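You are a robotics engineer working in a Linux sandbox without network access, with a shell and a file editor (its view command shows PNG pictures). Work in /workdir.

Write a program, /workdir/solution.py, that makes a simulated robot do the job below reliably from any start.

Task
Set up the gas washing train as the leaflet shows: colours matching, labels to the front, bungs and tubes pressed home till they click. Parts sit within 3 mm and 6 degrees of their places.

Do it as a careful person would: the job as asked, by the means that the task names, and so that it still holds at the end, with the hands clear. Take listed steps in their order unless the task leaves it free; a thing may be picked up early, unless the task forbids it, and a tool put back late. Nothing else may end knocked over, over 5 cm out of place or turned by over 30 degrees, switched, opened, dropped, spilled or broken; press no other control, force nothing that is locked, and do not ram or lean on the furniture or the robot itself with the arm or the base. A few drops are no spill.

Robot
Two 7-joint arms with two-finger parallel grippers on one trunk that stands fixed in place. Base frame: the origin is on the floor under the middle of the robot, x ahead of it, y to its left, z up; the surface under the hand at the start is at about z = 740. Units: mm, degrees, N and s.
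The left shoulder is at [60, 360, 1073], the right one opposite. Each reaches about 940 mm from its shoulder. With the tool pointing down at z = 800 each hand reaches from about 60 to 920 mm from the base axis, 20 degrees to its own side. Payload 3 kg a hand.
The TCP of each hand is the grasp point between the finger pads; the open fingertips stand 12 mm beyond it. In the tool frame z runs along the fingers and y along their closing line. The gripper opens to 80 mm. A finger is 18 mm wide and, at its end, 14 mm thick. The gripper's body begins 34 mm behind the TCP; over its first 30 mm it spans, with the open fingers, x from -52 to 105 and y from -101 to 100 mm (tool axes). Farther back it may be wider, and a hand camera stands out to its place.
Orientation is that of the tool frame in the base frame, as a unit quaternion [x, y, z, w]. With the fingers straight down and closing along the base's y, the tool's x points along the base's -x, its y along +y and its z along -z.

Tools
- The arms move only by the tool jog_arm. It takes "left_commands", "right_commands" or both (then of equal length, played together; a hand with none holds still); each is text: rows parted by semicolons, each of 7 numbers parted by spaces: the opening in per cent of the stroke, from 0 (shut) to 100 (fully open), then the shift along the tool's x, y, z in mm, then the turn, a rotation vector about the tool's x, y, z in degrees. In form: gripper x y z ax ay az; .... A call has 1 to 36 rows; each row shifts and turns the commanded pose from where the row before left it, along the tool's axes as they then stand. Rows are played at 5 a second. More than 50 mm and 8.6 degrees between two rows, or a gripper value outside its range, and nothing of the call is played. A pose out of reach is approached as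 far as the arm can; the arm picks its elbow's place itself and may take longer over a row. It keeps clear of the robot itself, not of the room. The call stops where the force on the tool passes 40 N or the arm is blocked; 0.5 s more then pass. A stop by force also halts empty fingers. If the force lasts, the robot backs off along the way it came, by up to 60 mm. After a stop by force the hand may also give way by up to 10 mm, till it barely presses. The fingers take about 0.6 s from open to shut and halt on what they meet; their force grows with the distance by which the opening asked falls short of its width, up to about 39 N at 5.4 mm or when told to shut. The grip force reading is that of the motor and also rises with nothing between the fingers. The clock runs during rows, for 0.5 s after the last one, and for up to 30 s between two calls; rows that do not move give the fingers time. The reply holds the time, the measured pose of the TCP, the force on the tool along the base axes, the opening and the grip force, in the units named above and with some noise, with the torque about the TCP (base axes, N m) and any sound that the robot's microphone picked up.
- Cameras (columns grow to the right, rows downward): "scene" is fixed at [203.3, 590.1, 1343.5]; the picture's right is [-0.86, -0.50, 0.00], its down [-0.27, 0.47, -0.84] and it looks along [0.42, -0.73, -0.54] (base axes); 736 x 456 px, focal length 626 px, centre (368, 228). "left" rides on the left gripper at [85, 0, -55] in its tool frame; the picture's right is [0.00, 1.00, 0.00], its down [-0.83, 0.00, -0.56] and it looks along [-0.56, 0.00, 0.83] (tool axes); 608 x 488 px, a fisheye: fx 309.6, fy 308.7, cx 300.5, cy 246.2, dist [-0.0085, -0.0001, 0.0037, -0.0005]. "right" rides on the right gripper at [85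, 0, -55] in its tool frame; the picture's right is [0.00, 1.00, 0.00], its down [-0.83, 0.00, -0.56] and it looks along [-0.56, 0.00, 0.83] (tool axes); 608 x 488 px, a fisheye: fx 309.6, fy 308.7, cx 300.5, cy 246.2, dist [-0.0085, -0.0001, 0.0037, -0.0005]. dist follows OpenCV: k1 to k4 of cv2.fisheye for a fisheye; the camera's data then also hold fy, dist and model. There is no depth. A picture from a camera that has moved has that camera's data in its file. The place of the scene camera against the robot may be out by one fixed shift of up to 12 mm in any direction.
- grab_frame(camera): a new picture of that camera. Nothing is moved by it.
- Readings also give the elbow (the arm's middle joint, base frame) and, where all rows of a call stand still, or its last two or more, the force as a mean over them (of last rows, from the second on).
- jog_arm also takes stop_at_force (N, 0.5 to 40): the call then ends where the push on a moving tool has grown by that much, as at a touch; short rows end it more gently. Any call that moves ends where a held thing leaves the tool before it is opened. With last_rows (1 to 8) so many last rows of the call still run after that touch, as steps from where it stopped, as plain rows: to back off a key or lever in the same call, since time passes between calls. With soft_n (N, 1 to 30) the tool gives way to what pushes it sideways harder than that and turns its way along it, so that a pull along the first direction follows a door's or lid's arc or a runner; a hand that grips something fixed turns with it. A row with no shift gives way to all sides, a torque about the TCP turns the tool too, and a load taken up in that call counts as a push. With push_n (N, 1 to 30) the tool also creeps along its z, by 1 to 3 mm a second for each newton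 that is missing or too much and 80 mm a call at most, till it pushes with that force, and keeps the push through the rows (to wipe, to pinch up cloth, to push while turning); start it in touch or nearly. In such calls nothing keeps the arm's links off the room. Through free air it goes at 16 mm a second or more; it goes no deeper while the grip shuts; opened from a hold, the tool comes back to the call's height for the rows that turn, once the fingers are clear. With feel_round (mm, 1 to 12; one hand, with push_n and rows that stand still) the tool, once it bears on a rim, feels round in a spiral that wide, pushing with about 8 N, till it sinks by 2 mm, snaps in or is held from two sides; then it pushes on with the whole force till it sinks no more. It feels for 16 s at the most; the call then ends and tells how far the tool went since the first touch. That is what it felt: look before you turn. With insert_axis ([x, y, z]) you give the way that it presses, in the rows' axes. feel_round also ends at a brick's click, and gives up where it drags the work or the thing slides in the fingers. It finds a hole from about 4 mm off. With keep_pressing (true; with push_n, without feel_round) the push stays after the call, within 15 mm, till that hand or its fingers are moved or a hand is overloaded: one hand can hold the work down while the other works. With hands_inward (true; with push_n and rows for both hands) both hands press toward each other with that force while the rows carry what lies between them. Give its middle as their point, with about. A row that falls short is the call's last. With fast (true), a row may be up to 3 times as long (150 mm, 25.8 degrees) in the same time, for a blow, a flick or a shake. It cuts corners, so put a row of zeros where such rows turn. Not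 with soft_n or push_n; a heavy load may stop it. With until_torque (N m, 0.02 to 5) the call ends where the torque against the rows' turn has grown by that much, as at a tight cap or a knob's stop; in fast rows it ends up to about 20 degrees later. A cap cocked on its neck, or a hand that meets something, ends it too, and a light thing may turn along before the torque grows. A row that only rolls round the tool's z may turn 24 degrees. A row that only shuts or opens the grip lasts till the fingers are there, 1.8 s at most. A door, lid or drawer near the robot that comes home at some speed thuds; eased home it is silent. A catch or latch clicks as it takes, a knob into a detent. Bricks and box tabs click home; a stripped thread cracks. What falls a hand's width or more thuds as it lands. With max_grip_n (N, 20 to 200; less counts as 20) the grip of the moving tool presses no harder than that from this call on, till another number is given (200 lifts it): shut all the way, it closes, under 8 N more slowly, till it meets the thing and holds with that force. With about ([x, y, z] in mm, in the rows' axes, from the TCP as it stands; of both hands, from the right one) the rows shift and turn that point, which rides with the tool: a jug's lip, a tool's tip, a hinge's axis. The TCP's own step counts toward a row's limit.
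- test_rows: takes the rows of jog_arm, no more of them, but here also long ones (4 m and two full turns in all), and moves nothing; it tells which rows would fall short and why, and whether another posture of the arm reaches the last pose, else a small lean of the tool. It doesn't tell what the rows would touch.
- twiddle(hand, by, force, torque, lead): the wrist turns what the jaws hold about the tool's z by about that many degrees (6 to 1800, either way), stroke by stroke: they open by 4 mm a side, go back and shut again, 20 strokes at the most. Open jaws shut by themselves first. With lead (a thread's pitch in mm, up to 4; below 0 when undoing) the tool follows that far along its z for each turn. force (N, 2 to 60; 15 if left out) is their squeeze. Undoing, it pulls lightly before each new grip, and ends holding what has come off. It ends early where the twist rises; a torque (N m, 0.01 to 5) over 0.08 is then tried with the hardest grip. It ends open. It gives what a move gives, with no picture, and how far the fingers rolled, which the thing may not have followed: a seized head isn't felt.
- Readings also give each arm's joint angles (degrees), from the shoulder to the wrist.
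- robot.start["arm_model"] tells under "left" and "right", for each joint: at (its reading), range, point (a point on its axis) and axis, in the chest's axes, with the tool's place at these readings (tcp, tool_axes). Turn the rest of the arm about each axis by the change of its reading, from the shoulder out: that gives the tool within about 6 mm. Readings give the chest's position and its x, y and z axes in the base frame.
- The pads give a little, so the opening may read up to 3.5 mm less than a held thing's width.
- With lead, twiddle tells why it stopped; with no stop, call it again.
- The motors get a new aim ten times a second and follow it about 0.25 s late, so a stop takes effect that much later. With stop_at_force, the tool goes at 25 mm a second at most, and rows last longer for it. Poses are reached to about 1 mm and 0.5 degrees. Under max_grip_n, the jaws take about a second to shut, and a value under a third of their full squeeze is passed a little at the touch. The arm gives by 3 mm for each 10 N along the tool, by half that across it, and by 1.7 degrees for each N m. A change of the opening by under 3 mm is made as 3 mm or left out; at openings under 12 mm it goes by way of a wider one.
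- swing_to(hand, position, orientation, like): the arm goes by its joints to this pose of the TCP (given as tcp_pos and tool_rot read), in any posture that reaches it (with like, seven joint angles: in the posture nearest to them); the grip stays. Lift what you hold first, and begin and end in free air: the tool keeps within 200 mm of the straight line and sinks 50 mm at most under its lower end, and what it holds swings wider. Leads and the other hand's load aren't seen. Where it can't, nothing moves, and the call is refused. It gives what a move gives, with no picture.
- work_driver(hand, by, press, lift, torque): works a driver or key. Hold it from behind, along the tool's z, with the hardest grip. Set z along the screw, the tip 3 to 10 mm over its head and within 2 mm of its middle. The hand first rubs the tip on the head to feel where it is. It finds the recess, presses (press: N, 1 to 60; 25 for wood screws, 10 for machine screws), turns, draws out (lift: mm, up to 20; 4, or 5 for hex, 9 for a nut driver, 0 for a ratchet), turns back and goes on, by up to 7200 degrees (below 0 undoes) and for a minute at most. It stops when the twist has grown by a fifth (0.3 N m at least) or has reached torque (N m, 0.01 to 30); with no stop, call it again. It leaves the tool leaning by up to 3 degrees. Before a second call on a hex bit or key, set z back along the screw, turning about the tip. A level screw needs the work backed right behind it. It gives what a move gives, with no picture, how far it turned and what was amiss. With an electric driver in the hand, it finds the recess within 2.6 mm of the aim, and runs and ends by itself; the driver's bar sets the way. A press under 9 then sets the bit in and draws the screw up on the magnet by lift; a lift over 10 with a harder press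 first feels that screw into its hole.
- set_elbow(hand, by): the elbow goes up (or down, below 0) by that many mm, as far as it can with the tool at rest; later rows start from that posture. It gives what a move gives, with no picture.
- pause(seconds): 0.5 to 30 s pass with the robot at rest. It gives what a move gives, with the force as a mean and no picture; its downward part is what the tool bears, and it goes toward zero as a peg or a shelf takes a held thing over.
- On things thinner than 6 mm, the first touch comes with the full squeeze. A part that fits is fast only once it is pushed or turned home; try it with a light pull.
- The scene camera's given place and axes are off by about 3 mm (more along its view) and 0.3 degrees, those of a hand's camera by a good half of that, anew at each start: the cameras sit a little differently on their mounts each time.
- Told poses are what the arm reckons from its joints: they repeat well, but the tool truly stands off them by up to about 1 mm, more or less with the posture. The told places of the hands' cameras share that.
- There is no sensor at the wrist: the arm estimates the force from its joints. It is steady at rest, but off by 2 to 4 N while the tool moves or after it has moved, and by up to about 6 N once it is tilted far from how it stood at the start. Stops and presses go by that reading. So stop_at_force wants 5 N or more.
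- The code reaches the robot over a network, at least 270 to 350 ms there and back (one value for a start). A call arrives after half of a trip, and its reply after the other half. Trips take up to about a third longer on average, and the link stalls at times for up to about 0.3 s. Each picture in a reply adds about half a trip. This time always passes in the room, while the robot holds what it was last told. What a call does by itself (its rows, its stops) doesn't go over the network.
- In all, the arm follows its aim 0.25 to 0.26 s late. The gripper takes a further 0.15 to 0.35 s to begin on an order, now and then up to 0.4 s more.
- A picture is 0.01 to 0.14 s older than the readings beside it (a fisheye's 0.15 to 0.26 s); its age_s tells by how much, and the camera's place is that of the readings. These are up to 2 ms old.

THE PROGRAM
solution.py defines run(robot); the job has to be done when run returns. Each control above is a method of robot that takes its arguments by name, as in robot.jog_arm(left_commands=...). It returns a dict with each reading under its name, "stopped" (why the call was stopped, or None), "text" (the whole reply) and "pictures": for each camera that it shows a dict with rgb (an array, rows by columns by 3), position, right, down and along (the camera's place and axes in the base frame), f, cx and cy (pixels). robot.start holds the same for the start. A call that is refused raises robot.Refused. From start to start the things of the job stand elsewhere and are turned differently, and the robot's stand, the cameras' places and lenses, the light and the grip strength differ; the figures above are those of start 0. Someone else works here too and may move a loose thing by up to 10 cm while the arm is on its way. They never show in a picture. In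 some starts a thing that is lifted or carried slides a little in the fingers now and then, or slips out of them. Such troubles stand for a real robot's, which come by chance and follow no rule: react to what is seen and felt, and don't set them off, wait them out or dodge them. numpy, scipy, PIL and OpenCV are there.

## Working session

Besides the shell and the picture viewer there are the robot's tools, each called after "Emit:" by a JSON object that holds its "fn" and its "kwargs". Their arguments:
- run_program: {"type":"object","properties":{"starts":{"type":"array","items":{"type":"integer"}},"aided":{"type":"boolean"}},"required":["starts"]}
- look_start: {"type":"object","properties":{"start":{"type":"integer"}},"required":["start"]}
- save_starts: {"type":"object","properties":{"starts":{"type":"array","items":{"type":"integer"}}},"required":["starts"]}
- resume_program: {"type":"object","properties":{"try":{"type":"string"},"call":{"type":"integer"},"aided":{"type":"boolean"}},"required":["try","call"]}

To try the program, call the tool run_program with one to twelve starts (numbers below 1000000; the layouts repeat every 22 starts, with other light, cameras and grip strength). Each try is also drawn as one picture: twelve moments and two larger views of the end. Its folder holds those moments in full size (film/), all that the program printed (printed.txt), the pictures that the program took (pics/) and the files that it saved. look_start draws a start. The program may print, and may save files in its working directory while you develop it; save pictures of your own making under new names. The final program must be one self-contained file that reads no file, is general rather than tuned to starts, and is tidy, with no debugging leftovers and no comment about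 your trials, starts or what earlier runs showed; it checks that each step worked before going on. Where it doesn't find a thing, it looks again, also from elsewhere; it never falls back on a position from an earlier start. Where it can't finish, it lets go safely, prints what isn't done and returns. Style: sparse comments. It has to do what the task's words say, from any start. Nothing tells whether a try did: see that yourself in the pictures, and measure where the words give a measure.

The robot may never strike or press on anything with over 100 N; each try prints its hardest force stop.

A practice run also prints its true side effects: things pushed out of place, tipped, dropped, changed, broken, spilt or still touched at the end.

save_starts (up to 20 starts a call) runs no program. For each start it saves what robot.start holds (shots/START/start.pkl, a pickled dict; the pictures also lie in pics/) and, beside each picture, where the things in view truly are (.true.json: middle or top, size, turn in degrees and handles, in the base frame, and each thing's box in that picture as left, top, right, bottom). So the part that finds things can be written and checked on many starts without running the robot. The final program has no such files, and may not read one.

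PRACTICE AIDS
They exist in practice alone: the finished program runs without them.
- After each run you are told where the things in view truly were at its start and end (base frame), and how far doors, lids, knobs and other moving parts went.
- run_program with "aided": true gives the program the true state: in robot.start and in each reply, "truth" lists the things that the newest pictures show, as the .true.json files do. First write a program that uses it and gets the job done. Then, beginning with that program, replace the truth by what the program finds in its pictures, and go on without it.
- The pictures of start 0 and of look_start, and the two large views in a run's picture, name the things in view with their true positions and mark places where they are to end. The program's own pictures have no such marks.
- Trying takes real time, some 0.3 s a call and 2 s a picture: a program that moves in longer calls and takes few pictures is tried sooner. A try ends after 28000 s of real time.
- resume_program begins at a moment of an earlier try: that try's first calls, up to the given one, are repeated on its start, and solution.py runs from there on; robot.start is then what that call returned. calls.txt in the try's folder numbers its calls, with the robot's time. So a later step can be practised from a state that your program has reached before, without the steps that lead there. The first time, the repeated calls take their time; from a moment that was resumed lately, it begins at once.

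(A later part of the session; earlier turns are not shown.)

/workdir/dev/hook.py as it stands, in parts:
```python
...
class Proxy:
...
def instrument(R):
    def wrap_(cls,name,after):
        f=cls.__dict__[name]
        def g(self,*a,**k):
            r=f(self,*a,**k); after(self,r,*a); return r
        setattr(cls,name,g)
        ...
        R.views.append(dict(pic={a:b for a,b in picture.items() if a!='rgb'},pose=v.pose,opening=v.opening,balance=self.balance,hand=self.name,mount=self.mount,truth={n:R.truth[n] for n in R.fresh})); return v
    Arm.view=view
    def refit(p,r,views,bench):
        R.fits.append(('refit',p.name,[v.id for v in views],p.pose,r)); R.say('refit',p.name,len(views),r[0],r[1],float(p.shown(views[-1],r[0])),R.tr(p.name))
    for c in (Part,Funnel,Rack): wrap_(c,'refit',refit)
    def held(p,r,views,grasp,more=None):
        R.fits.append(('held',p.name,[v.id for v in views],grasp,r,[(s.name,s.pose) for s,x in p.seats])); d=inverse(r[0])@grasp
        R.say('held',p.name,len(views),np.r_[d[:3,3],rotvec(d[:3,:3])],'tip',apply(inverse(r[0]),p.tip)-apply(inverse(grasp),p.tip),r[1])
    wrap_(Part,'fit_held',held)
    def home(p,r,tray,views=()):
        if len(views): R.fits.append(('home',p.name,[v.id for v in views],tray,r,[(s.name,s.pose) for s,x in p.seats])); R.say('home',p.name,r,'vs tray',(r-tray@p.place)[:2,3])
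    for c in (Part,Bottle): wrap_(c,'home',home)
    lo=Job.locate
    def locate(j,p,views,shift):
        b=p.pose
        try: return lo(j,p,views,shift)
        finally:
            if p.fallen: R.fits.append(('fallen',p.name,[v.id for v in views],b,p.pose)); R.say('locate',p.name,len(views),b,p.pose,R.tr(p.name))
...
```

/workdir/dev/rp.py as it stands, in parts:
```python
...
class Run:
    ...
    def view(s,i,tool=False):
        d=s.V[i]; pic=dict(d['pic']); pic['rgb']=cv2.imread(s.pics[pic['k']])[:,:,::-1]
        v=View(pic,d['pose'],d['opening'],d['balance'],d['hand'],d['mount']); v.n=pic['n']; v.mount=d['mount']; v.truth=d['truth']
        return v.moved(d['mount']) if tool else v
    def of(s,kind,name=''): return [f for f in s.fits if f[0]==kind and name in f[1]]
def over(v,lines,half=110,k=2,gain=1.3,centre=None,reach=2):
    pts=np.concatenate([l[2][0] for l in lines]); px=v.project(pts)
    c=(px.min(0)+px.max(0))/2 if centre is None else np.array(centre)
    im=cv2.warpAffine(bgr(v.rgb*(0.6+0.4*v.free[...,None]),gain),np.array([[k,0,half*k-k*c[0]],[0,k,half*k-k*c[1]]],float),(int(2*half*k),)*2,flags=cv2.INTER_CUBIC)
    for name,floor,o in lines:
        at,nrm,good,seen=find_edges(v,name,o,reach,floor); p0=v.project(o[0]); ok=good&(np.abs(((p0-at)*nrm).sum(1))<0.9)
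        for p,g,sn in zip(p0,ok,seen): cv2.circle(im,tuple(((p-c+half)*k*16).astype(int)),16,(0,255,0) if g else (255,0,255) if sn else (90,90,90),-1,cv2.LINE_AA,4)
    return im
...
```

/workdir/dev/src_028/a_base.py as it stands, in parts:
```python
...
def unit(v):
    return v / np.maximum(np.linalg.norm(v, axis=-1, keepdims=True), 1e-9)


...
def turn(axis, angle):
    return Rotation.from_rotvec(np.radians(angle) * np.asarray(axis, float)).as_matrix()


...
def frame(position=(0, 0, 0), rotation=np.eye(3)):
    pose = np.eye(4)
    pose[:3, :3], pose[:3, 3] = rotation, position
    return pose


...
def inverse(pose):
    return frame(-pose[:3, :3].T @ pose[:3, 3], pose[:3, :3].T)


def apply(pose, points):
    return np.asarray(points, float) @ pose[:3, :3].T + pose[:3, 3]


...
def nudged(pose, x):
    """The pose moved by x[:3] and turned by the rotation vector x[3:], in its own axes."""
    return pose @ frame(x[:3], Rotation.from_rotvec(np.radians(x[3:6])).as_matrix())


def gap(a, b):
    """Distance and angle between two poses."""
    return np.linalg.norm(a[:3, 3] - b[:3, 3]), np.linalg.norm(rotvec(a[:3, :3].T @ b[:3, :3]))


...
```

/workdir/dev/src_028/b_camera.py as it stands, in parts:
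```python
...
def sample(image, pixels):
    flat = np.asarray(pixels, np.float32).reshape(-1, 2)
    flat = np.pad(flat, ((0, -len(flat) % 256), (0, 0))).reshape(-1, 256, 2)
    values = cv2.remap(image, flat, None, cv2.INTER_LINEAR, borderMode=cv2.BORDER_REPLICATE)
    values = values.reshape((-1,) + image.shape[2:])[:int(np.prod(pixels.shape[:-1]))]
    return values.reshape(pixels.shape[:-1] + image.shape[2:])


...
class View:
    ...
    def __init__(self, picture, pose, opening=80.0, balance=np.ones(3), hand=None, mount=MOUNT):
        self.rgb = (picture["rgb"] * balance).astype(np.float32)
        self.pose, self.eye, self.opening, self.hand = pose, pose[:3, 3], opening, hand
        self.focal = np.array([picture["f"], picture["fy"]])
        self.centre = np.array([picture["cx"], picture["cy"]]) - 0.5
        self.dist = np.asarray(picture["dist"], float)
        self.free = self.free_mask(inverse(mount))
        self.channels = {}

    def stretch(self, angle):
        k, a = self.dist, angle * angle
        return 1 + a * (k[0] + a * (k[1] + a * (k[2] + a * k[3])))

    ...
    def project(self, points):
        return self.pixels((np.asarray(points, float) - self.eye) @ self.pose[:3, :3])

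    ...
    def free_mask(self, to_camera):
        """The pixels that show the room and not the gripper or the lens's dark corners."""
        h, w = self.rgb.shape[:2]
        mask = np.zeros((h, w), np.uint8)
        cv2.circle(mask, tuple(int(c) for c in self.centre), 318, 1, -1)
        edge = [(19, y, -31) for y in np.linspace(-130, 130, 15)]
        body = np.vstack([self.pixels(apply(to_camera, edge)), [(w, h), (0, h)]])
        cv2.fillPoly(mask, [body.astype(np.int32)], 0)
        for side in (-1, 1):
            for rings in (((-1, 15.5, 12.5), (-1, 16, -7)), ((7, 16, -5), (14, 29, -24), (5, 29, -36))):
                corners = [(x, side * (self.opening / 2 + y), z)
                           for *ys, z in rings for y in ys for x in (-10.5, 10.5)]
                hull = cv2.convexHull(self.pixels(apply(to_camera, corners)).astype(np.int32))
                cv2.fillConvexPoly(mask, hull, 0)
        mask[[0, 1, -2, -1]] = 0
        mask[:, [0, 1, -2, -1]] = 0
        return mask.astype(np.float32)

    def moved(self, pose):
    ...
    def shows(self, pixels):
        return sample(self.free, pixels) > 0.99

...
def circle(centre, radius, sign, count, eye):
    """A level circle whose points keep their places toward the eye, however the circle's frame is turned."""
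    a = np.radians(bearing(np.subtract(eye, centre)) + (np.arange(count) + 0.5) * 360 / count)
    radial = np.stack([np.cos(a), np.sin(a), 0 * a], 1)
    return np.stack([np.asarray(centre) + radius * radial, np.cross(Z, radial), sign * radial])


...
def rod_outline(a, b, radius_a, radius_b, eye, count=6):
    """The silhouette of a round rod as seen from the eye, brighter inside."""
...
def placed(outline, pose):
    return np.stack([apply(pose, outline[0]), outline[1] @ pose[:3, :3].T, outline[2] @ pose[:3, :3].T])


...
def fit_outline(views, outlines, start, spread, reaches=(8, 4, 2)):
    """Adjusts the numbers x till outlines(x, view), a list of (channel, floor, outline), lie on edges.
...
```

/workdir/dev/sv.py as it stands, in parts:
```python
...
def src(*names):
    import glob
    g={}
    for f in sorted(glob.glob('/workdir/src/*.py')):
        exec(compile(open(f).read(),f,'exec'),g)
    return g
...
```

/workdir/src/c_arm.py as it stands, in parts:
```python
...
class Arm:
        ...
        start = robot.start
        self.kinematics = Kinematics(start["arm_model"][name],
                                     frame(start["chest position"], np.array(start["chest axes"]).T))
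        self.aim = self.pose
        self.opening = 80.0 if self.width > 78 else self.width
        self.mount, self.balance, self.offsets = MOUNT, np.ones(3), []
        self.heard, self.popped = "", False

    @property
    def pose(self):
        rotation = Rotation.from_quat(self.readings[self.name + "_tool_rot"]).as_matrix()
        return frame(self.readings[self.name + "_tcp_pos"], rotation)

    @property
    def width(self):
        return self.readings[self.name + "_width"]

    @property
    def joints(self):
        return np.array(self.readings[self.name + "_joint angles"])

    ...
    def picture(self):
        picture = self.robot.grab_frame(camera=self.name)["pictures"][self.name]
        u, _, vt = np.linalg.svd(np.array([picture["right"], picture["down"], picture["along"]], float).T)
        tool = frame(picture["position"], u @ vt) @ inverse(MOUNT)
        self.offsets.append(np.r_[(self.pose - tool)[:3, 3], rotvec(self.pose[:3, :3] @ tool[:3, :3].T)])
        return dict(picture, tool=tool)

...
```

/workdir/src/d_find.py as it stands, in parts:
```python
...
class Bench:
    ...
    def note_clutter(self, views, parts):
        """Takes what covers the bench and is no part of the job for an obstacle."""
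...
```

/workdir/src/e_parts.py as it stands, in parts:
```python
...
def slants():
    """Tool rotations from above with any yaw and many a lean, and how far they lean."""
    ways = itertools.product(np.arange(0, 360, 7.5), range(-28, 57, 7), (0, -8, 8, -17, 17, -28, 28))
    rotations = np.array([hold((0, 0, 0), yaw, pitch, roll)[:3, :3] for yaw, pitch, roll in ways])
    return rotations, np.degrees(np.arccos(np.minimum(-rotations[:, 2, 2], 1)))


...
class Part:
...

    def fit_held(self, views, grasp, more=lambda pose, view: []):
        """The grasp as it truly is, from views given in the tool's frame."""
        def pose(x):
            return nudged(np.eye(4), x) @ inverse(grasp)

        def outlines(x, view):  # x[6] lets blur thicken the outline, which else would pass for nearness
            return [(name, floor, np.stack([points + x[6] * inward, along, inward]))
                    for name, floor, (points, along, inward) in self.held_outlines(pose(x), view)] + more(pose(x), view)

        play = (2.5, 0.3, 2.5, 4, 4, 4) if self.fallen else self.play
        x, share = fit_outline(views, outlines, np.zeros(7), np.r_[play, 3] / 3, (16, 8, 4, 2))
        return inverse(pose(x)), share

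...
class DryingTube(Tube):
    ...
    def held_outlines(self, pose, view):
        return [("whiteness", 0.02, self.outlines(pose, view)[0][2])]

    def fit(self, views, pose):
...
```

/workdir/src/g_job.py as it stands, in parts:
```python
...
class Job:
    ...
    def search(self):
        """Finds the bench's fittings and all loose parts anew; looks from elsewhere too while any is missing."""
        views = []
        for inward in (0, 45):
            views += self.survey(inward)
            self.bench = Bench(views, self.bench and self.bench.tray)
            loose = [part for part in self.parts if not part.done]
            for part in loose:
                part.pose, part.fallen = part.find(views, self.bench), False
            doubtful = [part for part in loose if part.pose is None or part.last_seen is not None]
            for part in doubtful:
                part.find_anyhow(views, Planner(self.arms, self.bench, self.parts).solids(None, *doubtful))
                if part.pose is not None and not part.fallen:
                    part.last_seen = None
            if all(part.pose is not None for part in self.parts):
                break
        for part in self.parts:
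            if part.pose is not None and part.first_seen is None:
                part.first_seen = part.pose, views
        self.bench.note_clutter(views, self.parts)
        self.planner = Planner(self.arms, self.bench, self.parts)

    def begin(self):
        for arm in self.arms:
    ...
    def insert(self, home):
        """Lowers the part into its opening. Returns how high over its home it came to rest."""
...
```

View /workdir/view/m.png

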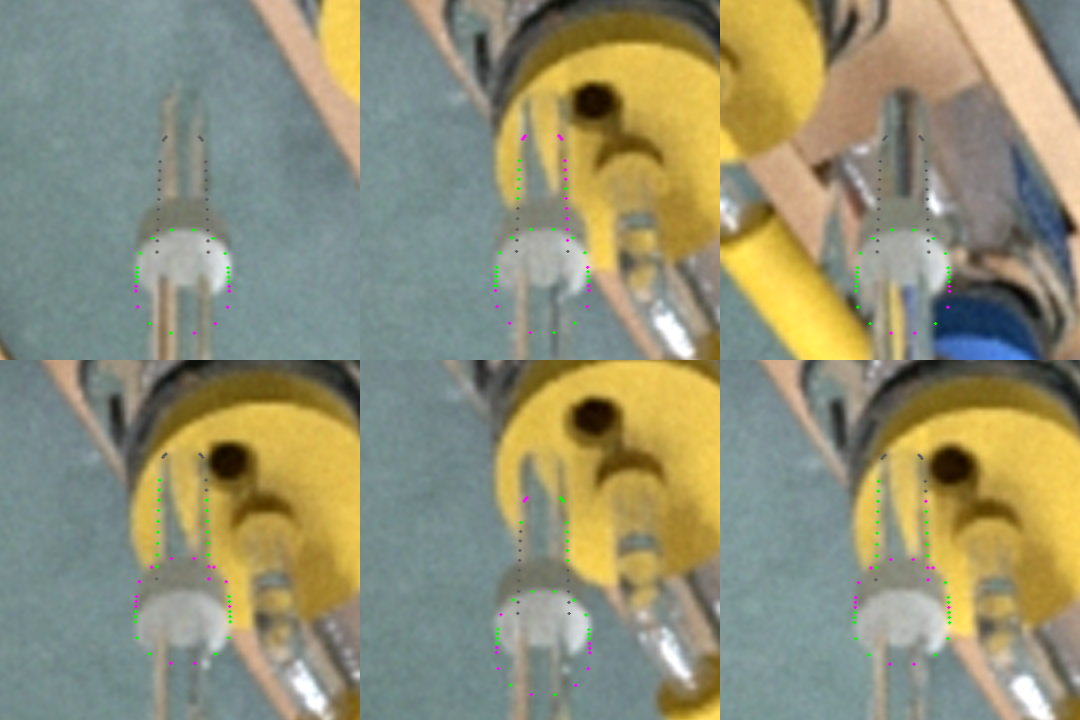

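```bash
cd /workdir; export OMP_NUM_THREADS=1 OPENBLAS_NUM_THREADS=1; cat > dev/t57.py <<'E'
import sys; sys.path.insert(0,'/workdir/dev')
from rp import *
def full(self,pose,view):
    eye=apply(inverse(pose),view.eye)-6*Z
    top=circle(6*Z,5.2,-1,20,eye)[:,np.r_[-4:4]]
    return [("whiteness",0.02,self.outlines(pose,view)[0][2]),("whiteness",0.02 if unit(eye)[2]>0.4 else np.inf,placed(top,pose))]
def fit(p,views,grasp,reaches):
    def pose(x): return nudged(np.eye(4),x)@inverse(grasp)
    def outlines(x,view): return [(n,f,np.stack([a+x[6]*c,b,c])) for n,f,(a,b,c) in full(p,pose(x),view)]
    x,share=fit_outline(views,outlines,np.zeros(7),np.r_[p.play,3]/3,reaches); return inverse(pose(x)),share
for d in sorted(glob.glob('runs/02[678]_*')):
    r=Run(d.split('/')[-1]); F=r.of('held','drying')
    if not F: continue
    f=F[0]; p=r.parts['drying tube']; vs=[r.view(i,True) for i in f[2]]; t0=apply(inverse(f[3]),p.tip); o=f"{d[-3:]} p{np.degrees(np.arcsin(f[3][2,0])):+3.0f} last{(apply(inverse(F[-1][4][0]),p.tip)-t0)[0]:+.1f} old{(apply(inverse(f[4][0]),p.tip)-t0)[0]:+.1f} |"
    for a in (-6,-3,0,3,6):
        g,s=fit(p,vs,f[3]@frame(rotation=turn(Y,a)),(5,3,2)); o+=f' {(apply(inverse(g),p.tip)-t0)[0]:+.1f}:{s*100:.0f}'
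    g,s=fit(p,vs,f[3],(16,8,4,2)); print(o,f'| {(apply(inverse(g),p.tip)-t0)[0]:+.1f}:{s*100:.0f}',flush=True)
E
python3 dev/t57.py; cat /tmp/t12.txt | cut -c1-200
```

```text
t80 p +0 last-0.2 old+0.4 | +8.2:23 +0.8:61 +0.6:61 +0.4:61 -6.5:41 | +0.6:61
t81 p -0 last+0.9 old+1.2 | +6.9:36 +1.5:70 +1.2:72 +0.3:67 -5.6:42 | +1.4:69
t82 p -0 last+0.7 old-5.4 | +6.0:33 +0.9:75 +0.7:75 +0.5:73 -6.4:34 | +0.7:75
t83 p-45 last+0.7 old-1.1 | +7.7:71 +6.9:71 +3.0:42 -5.2:42 -4.3:52 | +6.5:73
105 p-45 last+0.9 old+2.0 | +5.4:67 +4.9:69 +4.6:67 -8.3:33 -9.0:33 | +4.4:71
t85 p -0 last+0.8 old+0.9 | +9.8:47 +1.1:92 +0.9:92 +0.7:92 -6.1:41 | +0.9:92
t86 p-51 last+4.2 old+5.3 | +6.6:48 +5.8:48 +5.2:50 -1.1:23 -7.8:33 | -1.0:44
t88 p-15 last+15.3 old+1.1 | +1.8:70 +1.4:81 +1.2:81 +1.0:81 -8.7:30 | +1.2:81
t89 p -0 last-0.5 old+0.2 | +9.1:41 +3.7:48 +0.2:89 +0.1:91 -7.0:31 | +0.2:88
t90 p-15 last+0.1 old+0.3 | +13.0:31 +0.7:62 +0.4:69 +0.1:69 -8.9:31 | +1.7:53
t91 p -0 last-0.2 old-5.7 | +8.5:14 +2.6:50 +0.9:61 -5.8:50 -6.0:50 | +0.9:61
t92 p +0 last+0.1 old+0.7 | +10.3:45 +0.8:81 +0.7:81 +0.5:81 -6.4:41 | +0.7:81
t93 p-15 last+0.3 old+0.3 | +12.8:45 +0.5:83 +0.3:83 +0.0:83 -9.0:30 | +0.3:83
t94 p+15 last+0.5 old+0.3 | +9.1:45 +0.4:88 +0.3:88 +0.2:88 -0.6:64 | +0.3:88
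110 p-15 last+0.8 old+0.5 | +13.2:38 +0.8:81 +0.6:81 +0.3:81 -6.1:34 | +0.6:81
111 p -0 last-1.3 old-0.9 | +8.1:45 -0.7:86 -0.9:86 -1.1:86 -1.3:80 | +2.4:48
112 p-15 last+0.8 old+1.1 | +12.2:39 +1.3:83 +1.0:83 +0.8:83 -7.6:28 | +1.1:83
113 p +0 last+0.5 old-5.8 | +10.3:28 +1.1:61 +1.0:61 -3.8:44 -6.1:44 | +1.0:61
114 p +0 last+0.3 old+0.3 | +9.3:45 +4.1:45 +0.4:89 +0.2:88 -7.2:41 | +3.9:45
115 p-15 last+0.6 old+0.2 | +12.3:36 +0.5:84 +0.3:83 +0.0:83 -9.0:28 | +0.3:84
116 p+15 last-0.3 old-0.4 | +9.0:42 +4.9:56 -0.4:86 -0.5:86 -0.8:70 | -0.4:86
118 p +0 last+0.4 old+1.5 | +10.4:45 +1.6:88 +1.4:88 +1.3:88 +0.7:67 | +1.5:88
119 p-15 last+0.7 old+0.9 | +2.4:62 +1.2:81 +1.0:81 +0.8:81 -7.5:34 | +1.0:81
120 p +0 last+0.8 old-5.6 | +7.9:31 +1.0:58 +0.8:59 -5.8:45 -5.9:48 | +0.8:58
 0 | L0.2 L3.2 L3.2 L1.7 R1.5 R3.7 R1.2 R0.0 <Fun L3 -132/14 s30 w35>470,230> L0.6[-30/42>-165/43] L1.0 t67
 1 <Fun L6 -22/14 s60 w35>430,-250> | <rBo R8 175/30>650,-330> R0.0 L3.2 L5.7 R5.2 R1.5 R1.9 R1.2 R0.0 R0.9[30/42>135/43] L0.0 t89
```

```bash
cd /workdir; export OMP_NUM_THREADS=1 OPENBLAS_NUM_THREADS=1; cat > dev/t58.py <<'E'
import sys; sys.path.insert(0,'/workdir/dev')
exec(open('dev/t57.py').read().split('for d in')[0])
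ims=[[],[]]
for run in ('026_start83','027_start105','027_start86'):
    r=Run(run); F=r.of('held','drying'); f=F[0]; p=r.parts['drying tube']; vs=[r.view(i,True) for i in f[2]]
    g,s=fit(p,vs,f[3]@frame(rotation=turn(Y,-3)),(5,3,2)); print((apply(inverse(g),p.tip)-apply(inverse(f[3]),p.tip)).round(1),(apply(inverse(F[-1][4][0]),p.tip)-apply(inverse(f[3]),p.tip)).round(1),apply(inverse(f[3]),p.tip).round())
    for row,v in zip(ims,(vs[0],r.view(F[2][2][0],True))):
        L=full(p,inverse(g),v)+[('light',9,placed(rod_outline(-30*Z,-2*Z,3,3,apply(g,v.eye)),inverse(g)))]
        row.append(over(v,L,half=45,k=4,centre=v.project([apply(inverse(g),(0,0,-10))])[0]))
cv2.imwrite('/workdir/view/m.png',np.vstack([np.hstack(r) for r in ims]))
E
python3 dev/t58.py; cat /tmp/t12.txt | cut -c1-200 | tail -n +3
```

```text
[ 6.9 -0.2 -5.7] [ 0.7 -0.2  4.8] [57.  0. 68.]
[ 4.9 -0.1 -4. ] [ 0.9 -0.5  7.3] [57.  0. 67.]
[ 5.8 -1.3 -6.1] [ 4.2 -1.7 -8.3] [64.  0. 62.]
 2 | <rBo R0 5/0>469,-10> L0.0 <Fun R1 48/0 s0 w31>489,70> L3.2 L3.8 L1.7 R1.5 R1.8 L4.7 R5.9 L0.8[-90/42>-150/43] L1.0 t56
```

View /workdir/view/m.png

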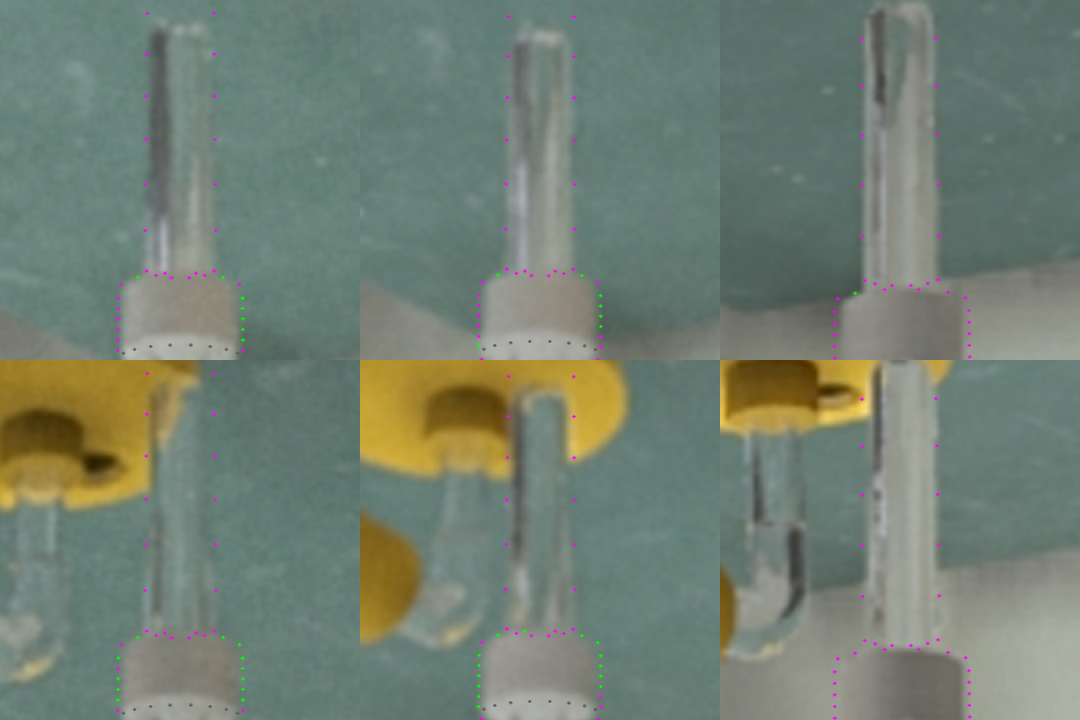

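```bash
cd /workdir; for r in 026_start83 027_start105; do n=$(grep -n "MOVE drying" runs/$r/log.txt | head -1 | cut -d: -f1); tail -n +$n runs/$r/log.txt | grep -E "^#[0-9]+ (held|lower|refit|press|===)|^[0-9]+ .* stop_?=9" | cut -c1-125 | sed 's/drying tube//' | head -17; done; cat /tmp/t12.txt | cut -c1-200 | tail -n +4
```

```text
#340 === MOVE  left aside 6.06 tool [784.9 212.0 884.0 y-89.8 l135.0] to [568.0 310.0 755.5 y180.0 l135.0] cpu149
#345 refit  2 [784.4 204.8 826.0 y-89.8 l0.0] 0.81 1.00 T[785, 205, 848] y-90 l0
#349 refit  3 [784.5 204.6 826.0 y-89.8 l0.0] 0.74 0.96 T[785, 205, 848] y-90 l0
350 t705.0 jog l stop=9 p[784.4, 211.9, 883.6] w33.3 F[-1.5, -2.0, 0.1] q[4, 48, -2, 79, 54, 64, -117]  
#360 lower 0.74
#362 === MOVE thistle funnel left aside 8.57 tool [897.4 135.4 763.1 y-8.0 l151.0] to [474.1 -70.6 763.1 y-145.8 l151.0] cpu1
#368 refit thistle funnel 2 [857.8 88.2 757.2 y48.2 l91.5] 0.71 1.00 T[858, 88, 752] y152 l87
#368 === MOVE thistle funnel left aside 9.42 tool [895.4 136.2 763.1 y-7.6 l151.0] to [474.1 -69.8 762.9 y-148.9 l148.7] cpu1
#372 refit thistle funnel 3 [857.8 88.1 759.3 y48.8 l93.6] 0.65 1.00 T[858, 88, 752] y152 l87
373 t782.5 jog l stop=9 p[894.6, 137.0, 763.7] w51.1 F[-2.6, -1.0, 1.0] q[7, 80, 15, 45, -8, 29, -176]  
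#388 lower 1.70
#390 === MOVE thistle funnel left fit 0.72 tool [470.0 -73.1 757.0 y90.0 l138.0] to [636.4 149.6 907.5 y0.2 l137.0] cpu196
#394 refit thistle funnel 2 [479.2 -8.2 750.1 y-98.4 l85.0] 0.42 1.00 T[479, -8, 750] y17 l85
#398 refit thistle funnel 3 [479.3 -8.2 750.1 y-98.3 l85.0] 0.39 0.79 T[479, -8, 750] y17 l85
399 t853.7 jog l stop=9 p[470.3, -70.6, 756.8] w47.0 F[0.1, 0.3, 1.5] q[54, 54, 0, 85, -28, 77, -28]  
#413 held thistle funnel 2 [-0.3, 0.1, 1.4, -0.1, -0.5, -0.3] tip [-1.2, -0.3, 2.2] 0.67
#415 held thistle funnel 1 [0.1, -0.2, 0.3, 0.4, -0.3, 0.9] tip [-0.5, 0.5, 0.9] 0.56
#36 === MOVE  left aside 5.82 tool [785.2 212.0 884.0 y-90.0 l135.0] to [488.0 370.0 755.5 y180.0 l135.0] cpu94
#40 refit  2 [785.2 204.7 826.0 y-90.0 l0.0] 0.62 1.00 T[785, 205, 848] y-90 l0
#44 refit  3 [785.2 204.5 826.0 y-90.0 l0.0] 0.58 0.79 T[785, 205, 848] y-90 l0
45 t102.2 jog l stop=9 p[785.3, 211.1, 884.6] w33.3 F[0.3, 2.0, -1.2] q[-4, 48, 9, 79, 46, 60, -114]  
#55 lower 0.46
#57 === MOVE red bottle right fit 0.00 tool [507.4 -17.0 797.0 y-101.9 l180.0] to [634.9 149.1 803.0 y-179.8 l180.0] cpu208
#62 refit red bottle 2 [508.0 -16.8 740.0 y-11.8 l0.0] 0.72 0.93 T[508, -17, 782] y-12 l0
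#66 refit red bottle 3 [507.9 -16.8 740.0 y-11.6 l0.0] 0.68 0.81 T[508, -17, 782] y-12 l0
67 t180.2 jog r stop=9 p[507.6, -17.5, 796.6] w66.0 F[-1.2, 0.5, -0.3] q[20, 31, 17, 123, -18, 28, -28]  
#75 held red bottle 2 [-0.0, -0.0, -0.0, -0.2, 0.0, 0.0] tip [-0.0, 0.1, -0.0] 1.00
#77 held red bottle 1 [-0.1, 0.0, 0.1, 0.1, -0.0, 0.0] tip [-0.1, -0.1, 0.1] 1.00
#80 lower 0.24
#82 === MOVE blue bottle left aside 4.24 tool [684.1 411.0 820.0 y-76.3 l180.0] to [750.0 350.0 820.0 y-110.0 l180.0] cpu212
#89 refit blue bottle 2 [685.1 411.1 740.0 y34.4 l0.0] 0.81 0.94 T[684, 412, 782] y34 l0
#93 refit blue bottle 3 [685.1 411.2 740.0 y34.4 l0.0] 0.74 0.79 T[684, 412, 782] y34 l0
94 t229.4 jog l stop=9 p[684.9, 411.3, 819.7] w58.7 F[1.6, -0.3, 0.7] q[-4, 34, -1, 110, 1, 36, 99]  
#99 lower -0.20
```

```bash
cd /workdir; for r in 026_start83 027_start105 027_start86; do n=$(grep -n "MOVE drying tube [a-z]* fit" runs/$r/log.txt | head -1 | cut -d: -f1); tail -n +$n runs/$r/log.txt | grep -E "^#[0-9]+ (held|lower|locate|press)" | sed -E 's/drying tube//; s/held  . \[.*\] tip/t/; s/, /,/g; s/^#[0-9]+ //' | cut -c1-110 | head -15 | tr '\n' '|'; echo; done; cat /tmp/t12.txt | cut -c1-200 | tail -n +4
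```

```text
locate  2 [510.0 310.0 748.6 y0.0 l90.0] [512.4 312.8 748.6 y-0.3 l90.0] T[533,313,749] y-90 l90|locate  3 [512.4 312.8 748.6 y-0.3 l90.0] [512.3 312.8 748.6 y-0.3 l90.0] T[533,313,749] y-90 l90|t [-1.1,-3.1,0.1] 0.42|t [2.5,4.2,-1.6] 0.41|t [0.7,-1.1,3.9] 0.83|t [-0.3,-0.1,0.7] 0.84|t [0.1,-0.1,-0.1] 0.87|lower 30.69|lower 30.39|t [-0.4,-0.1,0.7] 0.83|t [-0.2,0.0,0.2] 0.83|t [0.5,-0.0,-0.9] 0.81|lower 30.87|lower 30.87|t [-0.8,0.0,1.3] 0.83|
locate  2 [428.8 371.7 748.6 y0.6 l90.0] [432.8 371.4 748.6 y-0.2 l90.0] T[452,371,749] y-90 l90|locate  3 [432.8 371.4 748.6 y-0.2 l90.0] [432.4 371.4 748.6 y0.1 l90.0] T[452,371,749] y-90 l90|t [2.0,-0.1,0.7] 0.79|t [-0.7,-0.2,1.1] 0.85|t [-1.5,0.1,2.4] 0.85|t [-1.1,-0.1,1.5] 0.78|t [0.7,-0.0,-1.0] 0.82|lower 31.42|lower 30.72|t [3.1,-0.1,-0.0] 0.83|t [-0.9,0.0,1.5] 0.86|t [-0.6,0.0,1.0] 0.88|lower 31.20|lower 31.10|t [-0.7,-0.4,0.9] 0.90|
locate  2 [659.6 -104.9 752.1 y-126.5 l88.0] [656.9 -108.8 748.6 y-127.1 l90.0] T[646,-124,749] y-36 l90|locate  3 [656.9 -108.8 748.6 y-127.1 l90.0] [657.5 -108.1 751.1 y-127.0 l90.2] T[646,-124,749] y-36 l90|t [5.3,-5.4,-11.0] 0.50|t [0.3,3.4,-0.0] 0.62|t [-1.1,-0.0,2.0] 0.60|t [0.7,0.0,-1.3] 0.56|t [-1.0,0.2,2.0] 0.50|lower 4.52|lower 4.52|press False 903.30 []|lower -5.50|press False 867.30 []|locate thistle funnel 2 [751.7 -27.3 753.7 y-142.0 l86.6] [752.4 -27.2 752.7 y-142.4 l87.0] T[752,-28,752] y11|locate thistle funnel 3 [752.4 -27.2 752.7 y-142.4 l87.0] [751.8 -27.4 753.3 y-142.2 l86.9] T[752,-28,752] y11|locate thistle funnel 2 [752.7 -25.4 754.5 y-142.0 l90.4] [753.2 -25.2 753.7 y-143.8 l88.6] T[753,-26,752] y11|
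```

```bash
cd /workdir; export OMP_NUM_THREADS=1 OPENBLAS_NUM_THREADS=1; cat > dev/ed.py <<'E'
def sub(f,a,b):
    f=f if '/' in f else [x for x in __import__('glob').glob('/workdir/src/*.py') if x.split('/')[-1].startswith(f)][0]
    s=open(f).read(); assert s.count(a)==1,(f,a,s.count(a)); open(f,'w').write(s.replace(a,b))
E
PYTHONPATH=dev python3 - <<'E'
from ed import sub
sub('e','''    def fit_held(self, views, grasp, more=lambda pose, view: []):
        """The grasp as it truly is, from views given in the tool's frame."""
''','''    def fit_held(self, views, grasp, more):
        """The grasp as it truly is, from views given in the tool's frame, and the share of the outline that fits."""
        return self.adjust_grasp(views, grasp, more, (16, 8, 4, 2))

    def adjust_grasp(self, views, grasp, more, reaches):
''')
sub('e','np.r_[play, 3] / 3, (16, 8, 4, 2))','np.r_[play, 3] / 3, reaches)')
sub('e','''        return [("whiteness", 0.02, self.outlines(pose, view)[0][2])]
''','''        eye = apply(inverse(pose), view.eye) - 6 * Z
        near_rim = placed(circle(6 * Z, 5.2, -1, 20, eye)[:, np.r_[-4:4]], pose)
        return [("whiteness", 0.02, self.outlines(pose, view)[0][2]),
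                ("whiteness", 0.02 if unit(eye)[2] > 0.4 else np.inf, near_rim)]

    def fit_held(self, views, grasp, more):
        """The collar's upper and lower rim are easily mixed up, so the fit starts from several slants."""
        fits = [self.adjust_grasp(views, nudged(grasp, (0, 0, 0, 0, pitch, 0)), more, (5, 3, 2)) for pitch in (0, -3, 3)]
        return max(fits + [super().fit_held(views, grasp, more)], key=lambda fit: fit[1] - gap(fit[0], grasp)[1] / 100)
''')
sub('/workdir/dev/hook.py','''    wrap_(Part,'fit_held',held)
''','''    cg=Job.check_grasp
    def check_grasp(j,views,more=lambda pose,view:[],adopt=True):
        p,g=j.held.part,j.held.grasp; got=[]; fh=p.fit_held
        def spy(*a): got.append(fh(*a)); return got[-1]
        p.fit_held=spy
        try: return cg(j,views,more,adopt)
        finally:
            del p.fit_held
            held(p,next((x for x in got if x[0] is j.held.grasp),got[0]),views,g)
    Job.check_grasp=check_grasp
''')
E
./build dev/hook.py
```

```text
2340 solution.py
```

Emit:
{"fn": "run_program", "kwargs": {"starts": [121,122,123,124,125,126,127,128,129,130,131]}}

```text
start 121: the simulator could not run this start; take another

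start 122: the simulator could not run this start; take another

start 123: the simulator could not run this start; take another

start 124: the simulator could not run this start; take another

start 125: the simulator could not run this start; take another

start 126: the program ran to its end; ended at 1256 s after 552 calls; force stops 0; side effects: none; picture: runs/029_start126/film.png
truly, at the start (base frame, mm): generator bottle middle [542.0, 137.0, 782.0], turned -146.0 degrees; wash bottle middle [864.0, 249.0, 782.0], turned -72.0 degrees; trap bottle middle [518.0, 280.0, 782.0], turned -179.0 degrees; red bung middle [700.0, 156.0, 753.0], turned -85.0 degrees; blue bung middle [590.0, -208.0, 753.0], turned 73.0 degrees; yellow bung middle [609.0, -113.0, 753.0], turned -126.0 degrees; blue link tube middle [778.0, 129.0, 805.0], turned -88.0 degrees; yellow link tube middle [783.0, -40.0, 805.0], turned -88.0 degrees; thistle funnel middle [873.0, -60.0, 749.0], turned 163.0 degrees; drying tube middle [775.0, 210.0, 848.0], turned -88.0 degrees; tubing rack middle [780.0, 65.0, 783.0], turned -88.0 degrees
truly, at the end (base frame, mm): generator bottle middle [636.0, 151.0, 788.0], turned -90.0 degrees; wash bottle middle [636.0, 61.0, 788.0], turned -90.0 degrees; trap bottle middle [636.0, -29.0, 788.0], turned -90.0 degrees; red bung middle [636.0, 151.0, 831.0], turned -89.0 degrees; blue bung middle [636.0, 61.0, 831.0], turned -89.0 degrees; yellow bung middle [636.0, -29.0, 831.0], turned -90.0 degrees; blue link tube middle [636.0, 100.0, 823.0], turned -90.0 degrees; yellow link tube middle [636.0, 10.0, 823.0], turned -90.0 degrees; thistle funnel middle [636.0, 151.0, 844.0], turned -75.0 degrees; drying tube middle [636.0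, -40.0, 866.0], turned -150.0 degrees; sodium ball middle [649.0, 500.0, 763.0], turned -90.0 degrees; chloride ball middle [649.0, 560.0, 772.0], turned -90.0 degrees
the red bung isn't where it was: looking again.
the thistle funnel slipped out: looking again.

start 127: the simulator could not run this start; take another

start 128: the simulator could not run this start; take another

start 129: the simulator could not run this start; take another

start 130: the simulator could not run this start; take another

start 131: the simulator could not run this start; take another
```

```bash
cd /workdir; df -h /workdir /tmp | cat; free -m; du -sh runs; ls -d runs/029*; ls runs/029_start121 2>/dev/null | head; ps aux --sort=-rss | head -5 | cut -c1-150; cut -c1-190 /tmp/t12.txt | tail -n +4
```

```text
Filesystem      Size  Used Avail Use% Mounted on
/dev/vda        252G  6.1G   76G   8% /
/dev/vda        252G  6.1G   76G   8% /
               total        used        free      shared  buff/cache   available
Mem:            3984         435        3434          13         348        3548
Swap:              0           0           0
4.5G	runs
runs/029_start121
runs/029_start122
runs/029_start123
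runs/029_start124
runs/029_start125
runs/029_start126
runs/029_start127
runs/029_start128
runs/029_start129
runs/029_start130
runs/029_start131
log.txt
pics
printed.txt
solution.py
USER       PID %CPU %MEM    VSZ   RSS TTY      STAT START   TIME COMMAND
root         1  0.5  0.3  68048 14636 ?        S<Ll 10:22   3:43 /process_api --firecracker-init --addr 0.0.0.0:2024 --max-ws-buffer-size 32768 --bloc
agent    12984  0.0  0.1   7112  4228 ?        R    22:12   0:00 ps aux --sort=-rss
 3 | R0.0 L3.2 R3.2 L1.5 R1.5 L1.6 L3.8 R1.2 R5.1[-110/42>115/43] L0.0 t143
 4 <Fun L3 -36/11 s45 w35>450,330> | R0.0 L5.0 <yBo R4 138/0>430,150> R3.2 L1.5 R1.5 L2.0 R1.3 R0.0 L0.3[-30/42>150/43] L0.0 t81
 5 <Fun L4 -17/0 s52 w35>549,310> | <rBo R1 -168/0>749,-310> R0.0 L3.2 R3.2 L1.5 R1.5 R1.5 L5.0 R3.3 L0.7[-30/42>-135/43] L1.0 t1363
 6 <Fun L1 -52/0 s7 w31>430,-250> | L0.0 <bBo L4 163/0>790,330> L3.2 L3.2 L1.9 R1.5 L1.8 L3.7 R0.5 R1.1[0/42>120/43] L1.0 t112
 7 | R2.2 L3.2 L3.2 L1.9 R1.5 L1.9 R0.6 R0.0 R1.7[-84/42>150/43] L0.0 t86
 8 <Fun L6 -21/0 s60 w35>570,310> | <rBo R3 -173/18>430,70> R0.0 L3.2 L4.7 L1.6 R1.5 R2.0 R0.6 R0.0 L0.3[0/42>150/43] L0.0 t92
 9 <Fun L2 -48/7 s37 w35>466,150> | R5.3 <bBo L4 13/0>546,10> R3.2 <yBo L4 8/0>506,-50> R3.2 L1.6 R1.5 R1.8 L3.7 R3.7 L0.6[-60/42>-150/43] L1.0 t106
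10 <Fun L5 26/0 s60 w35>430,-10> | R0.0 L3.2 L3.2 L1.6 R1.5 R1.7 R0.8 R0.0 L0.6[-90/42>150/43] L0.0 t84
11 | R0.1 <bBo L4 -41/0>630,310> L3.2 <yBo R4 22/0>790,-330> R3.2 L1.8 R1.8 R1.5 R0.5 R0.0 <Fun L5 -68/29 s43 w35>470,350> L0.3[-30/42>150/43] L0.0 t111
12 | R0.0 L4.4 <yBo L4 -118/0>430,-150> L3.2 L1.6 R1.5 R1.6 R1.4 R0.0 <Fun L5 4/8 s60 w35>430,-190> R1.2[90/42>150/43] L0.0 t121
13 | L0.0 L3.4 R3.2 L1.7 L1.6 R1.5 R0.0 R0.0 R2.1[-96/42>150/43] L0.0 t98
14 | R0.0 <bBo L5 -17/6>430,-110> L3.2 R3.2 L1.8 R1.7 L1.8 R2.5 R0.0 R3.0[-113/42>135/43] L0.0 t125
15 | R1.7 L3.2 <yBo L4 67/0>430,-110> L3.2 L1.5 R1.5 R1.9 R0.6 R0.0 <Fun R1 -179/0 s30 w35>590,-330> R0.7[0/42>150/43] L0.0 t149
16 <rBu L2 5/0>730,350> | L0.0 <bBo L5 -11/6>430,130> R3.2 L3.5 L1.5 R1.5 R3.4 R2.8 R0.0 <Fun R4 -74/18 s13 w35>430,-210> L0.9[30/42>-180/43] L0.0 t141
```

```bash
cd /workdir; for d in runs/029*; do echo "$d $(ls $d/pics | wc -l) $(stat -c %y $d/log.txt | cut -c12-19) $(tail -1 $d/log.txt | cut -c1-80) | $(cat $d/printed.txt | head -c 200)"; done; ls -la --time-style=full-iso runs/028_start110/ | cut -c24-100 | tail -n +4; stat -c %y runs/029_start121/solution.py runs/028_start117/log.txt
```

```text
runs/029_start121 34 21:49:22 #36 search rbo. bbo. ybo. rbu. bbu. ybu. bli. yli. tfu. dtu. | 
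runs/029_start122 34 21:49:21 #36 search rbo. bbo. ybo. rbu. bbu. ybu. bli. yli. tfu. dtu. | 
runs/029_start123 34 21:31:03 #36 search rbo. bbo. ybo. rbu. bbu. ybu. bli. yli. tfu. dtu. | 
runs/029_start124 34 21:30:16 #36 search rbo. bbo. ybo. rbu. bbu. ybu. bli. yli. tfu. dtu. | 
runs/029_start125 34 21:30:15 #36 search rbo. bbo. ybo. rbu. bbu. ybu. bli. yli. tfu. dtu. | 
runs/029_start126 248 22:11:53 552 t1256.0 jog l  p[441.9, 349.9, 1100.5] w38.2 F[1.3, -0.2, -2.2] q[13, -31, - | the red bung isn't where it was: looking again.
the thistle funnel slipped out: looking again.
runs/029_start127 34 21:30:57 #36 search rbo. bbo. ybo. rbu. bbu. ybu. bli. yli. tfu. dtu. | 
runs/029_start128 34 21:30:09 36 t61.9 jog r  p[439.9, -350.5, 1100.4] w80.0 F[1.0, -0.9, -2.7] q[-4, -31, 5,  | 
runs/029_start129 34 21:31:02 #37 search rbo. bbo. ybo. rbu. bbu. ybu. bli. yli. tfu. dtu. | 
runs/029_start130 34 21:30:16 #36 search rbo. bbo. ybo. rbu. bbu. ybu. bli. yli. tfu. dtu. | 
runs/029_start131 34 21:30:46 #36 search rbo. bbo. ybo. rbu. bbu. ybu. bli. yli. tfu. dtu. | 
ent    9553 1970-01-01 00:00:00.000000000 +0000 calls.txt
ent    4096 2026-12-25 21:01:42.809743983 +0000 film
ent 1552198 1970-01-01 00:00:00.000000000 +0000 film.png
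ent   46349 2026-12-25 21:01:13.853745284 +0000 log.txt
ent   12288 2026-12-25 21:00:51.617660074 +0000 pics
ent      50 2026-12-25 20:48:41.561779068 +0000 printed.txt
ent   98460 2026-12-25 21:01:13.865745283 +0000 rec.pkl
ent  120663 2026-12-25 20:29:43.066570050 +0000 solution.py
ent  178077 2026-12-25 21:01:13.870490109 +0000 states.pkl
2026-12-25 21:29:19.601349347 +0000
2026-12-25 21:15:04.517707979 +0000
```

```bash
cd /workdir; export OMP_NUM_THREADS=1 OPENBLAS_NUM_THREADS=1; PYTHONPATH=dev python3 - <<'E'
from ed import sub
sub('b','''        self.rgb = (picture["rgb"] * balance).astype(np.float32)
''','''        self.raw, self.balance = np.ascontiguousarray(picture["rgb"]), np.float32(balance)
''')
sub('b','''    def stretch(self, angle):''','''    @property
    def rgb(self):
        return (self.raw * self.balance).astype(np.float32)

    def stretch(self, angle):''')
sub('b','h, w = self.rgb.shape[:2]','h, w = self.raw.shape[:2]')
sub('b','318, 1, -1)','318, 255, -1)')
sub('b','        return mask.astype(np.float32)\n','        return mask\n')
sub('b','sample(self.free, pixels) > 0.99','sample(self.free, pixels) > 252')
sub('g','''        self.bench.note_clutter(views, self.parts)
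''','''        self.bench.note_clutter(views, self.parts)
        for view in views:
            view.channels.clear()
''')
sub('/workdir/dev/rp.py','0.4*v.free[...,None]','0.4/255*v.free[...,None]')
E
python3 dev/t59.py; tail -n +18 /tmp/t12.txt | cut -c1-200; rm -rf runs/029_start12[1-57-9] runs/029_start13[01]
```

```text
start rss 95 peak 95 cpu 1
search rss 124 peak 343 cpu 16
plan rss 127 peak 343 cpu 63
again rss 377 peak 404 cpu 81
17 <Dry L6 -90/45 s0 w18>430,370> | R0.0 <bBo L4 84/0>470,-10> R3.2 R3.2 L1.5 R2.0 R1.8 L1.5 R0.0 <Fun L9 176/29 s51 w35>470,-10> L0.7[-90/42>-180/43] L5.8 t205
```

```bash
cd /workdir; pkill -f t12.py; ./build dev/hook.py
```

```text
2346 solution.py
```

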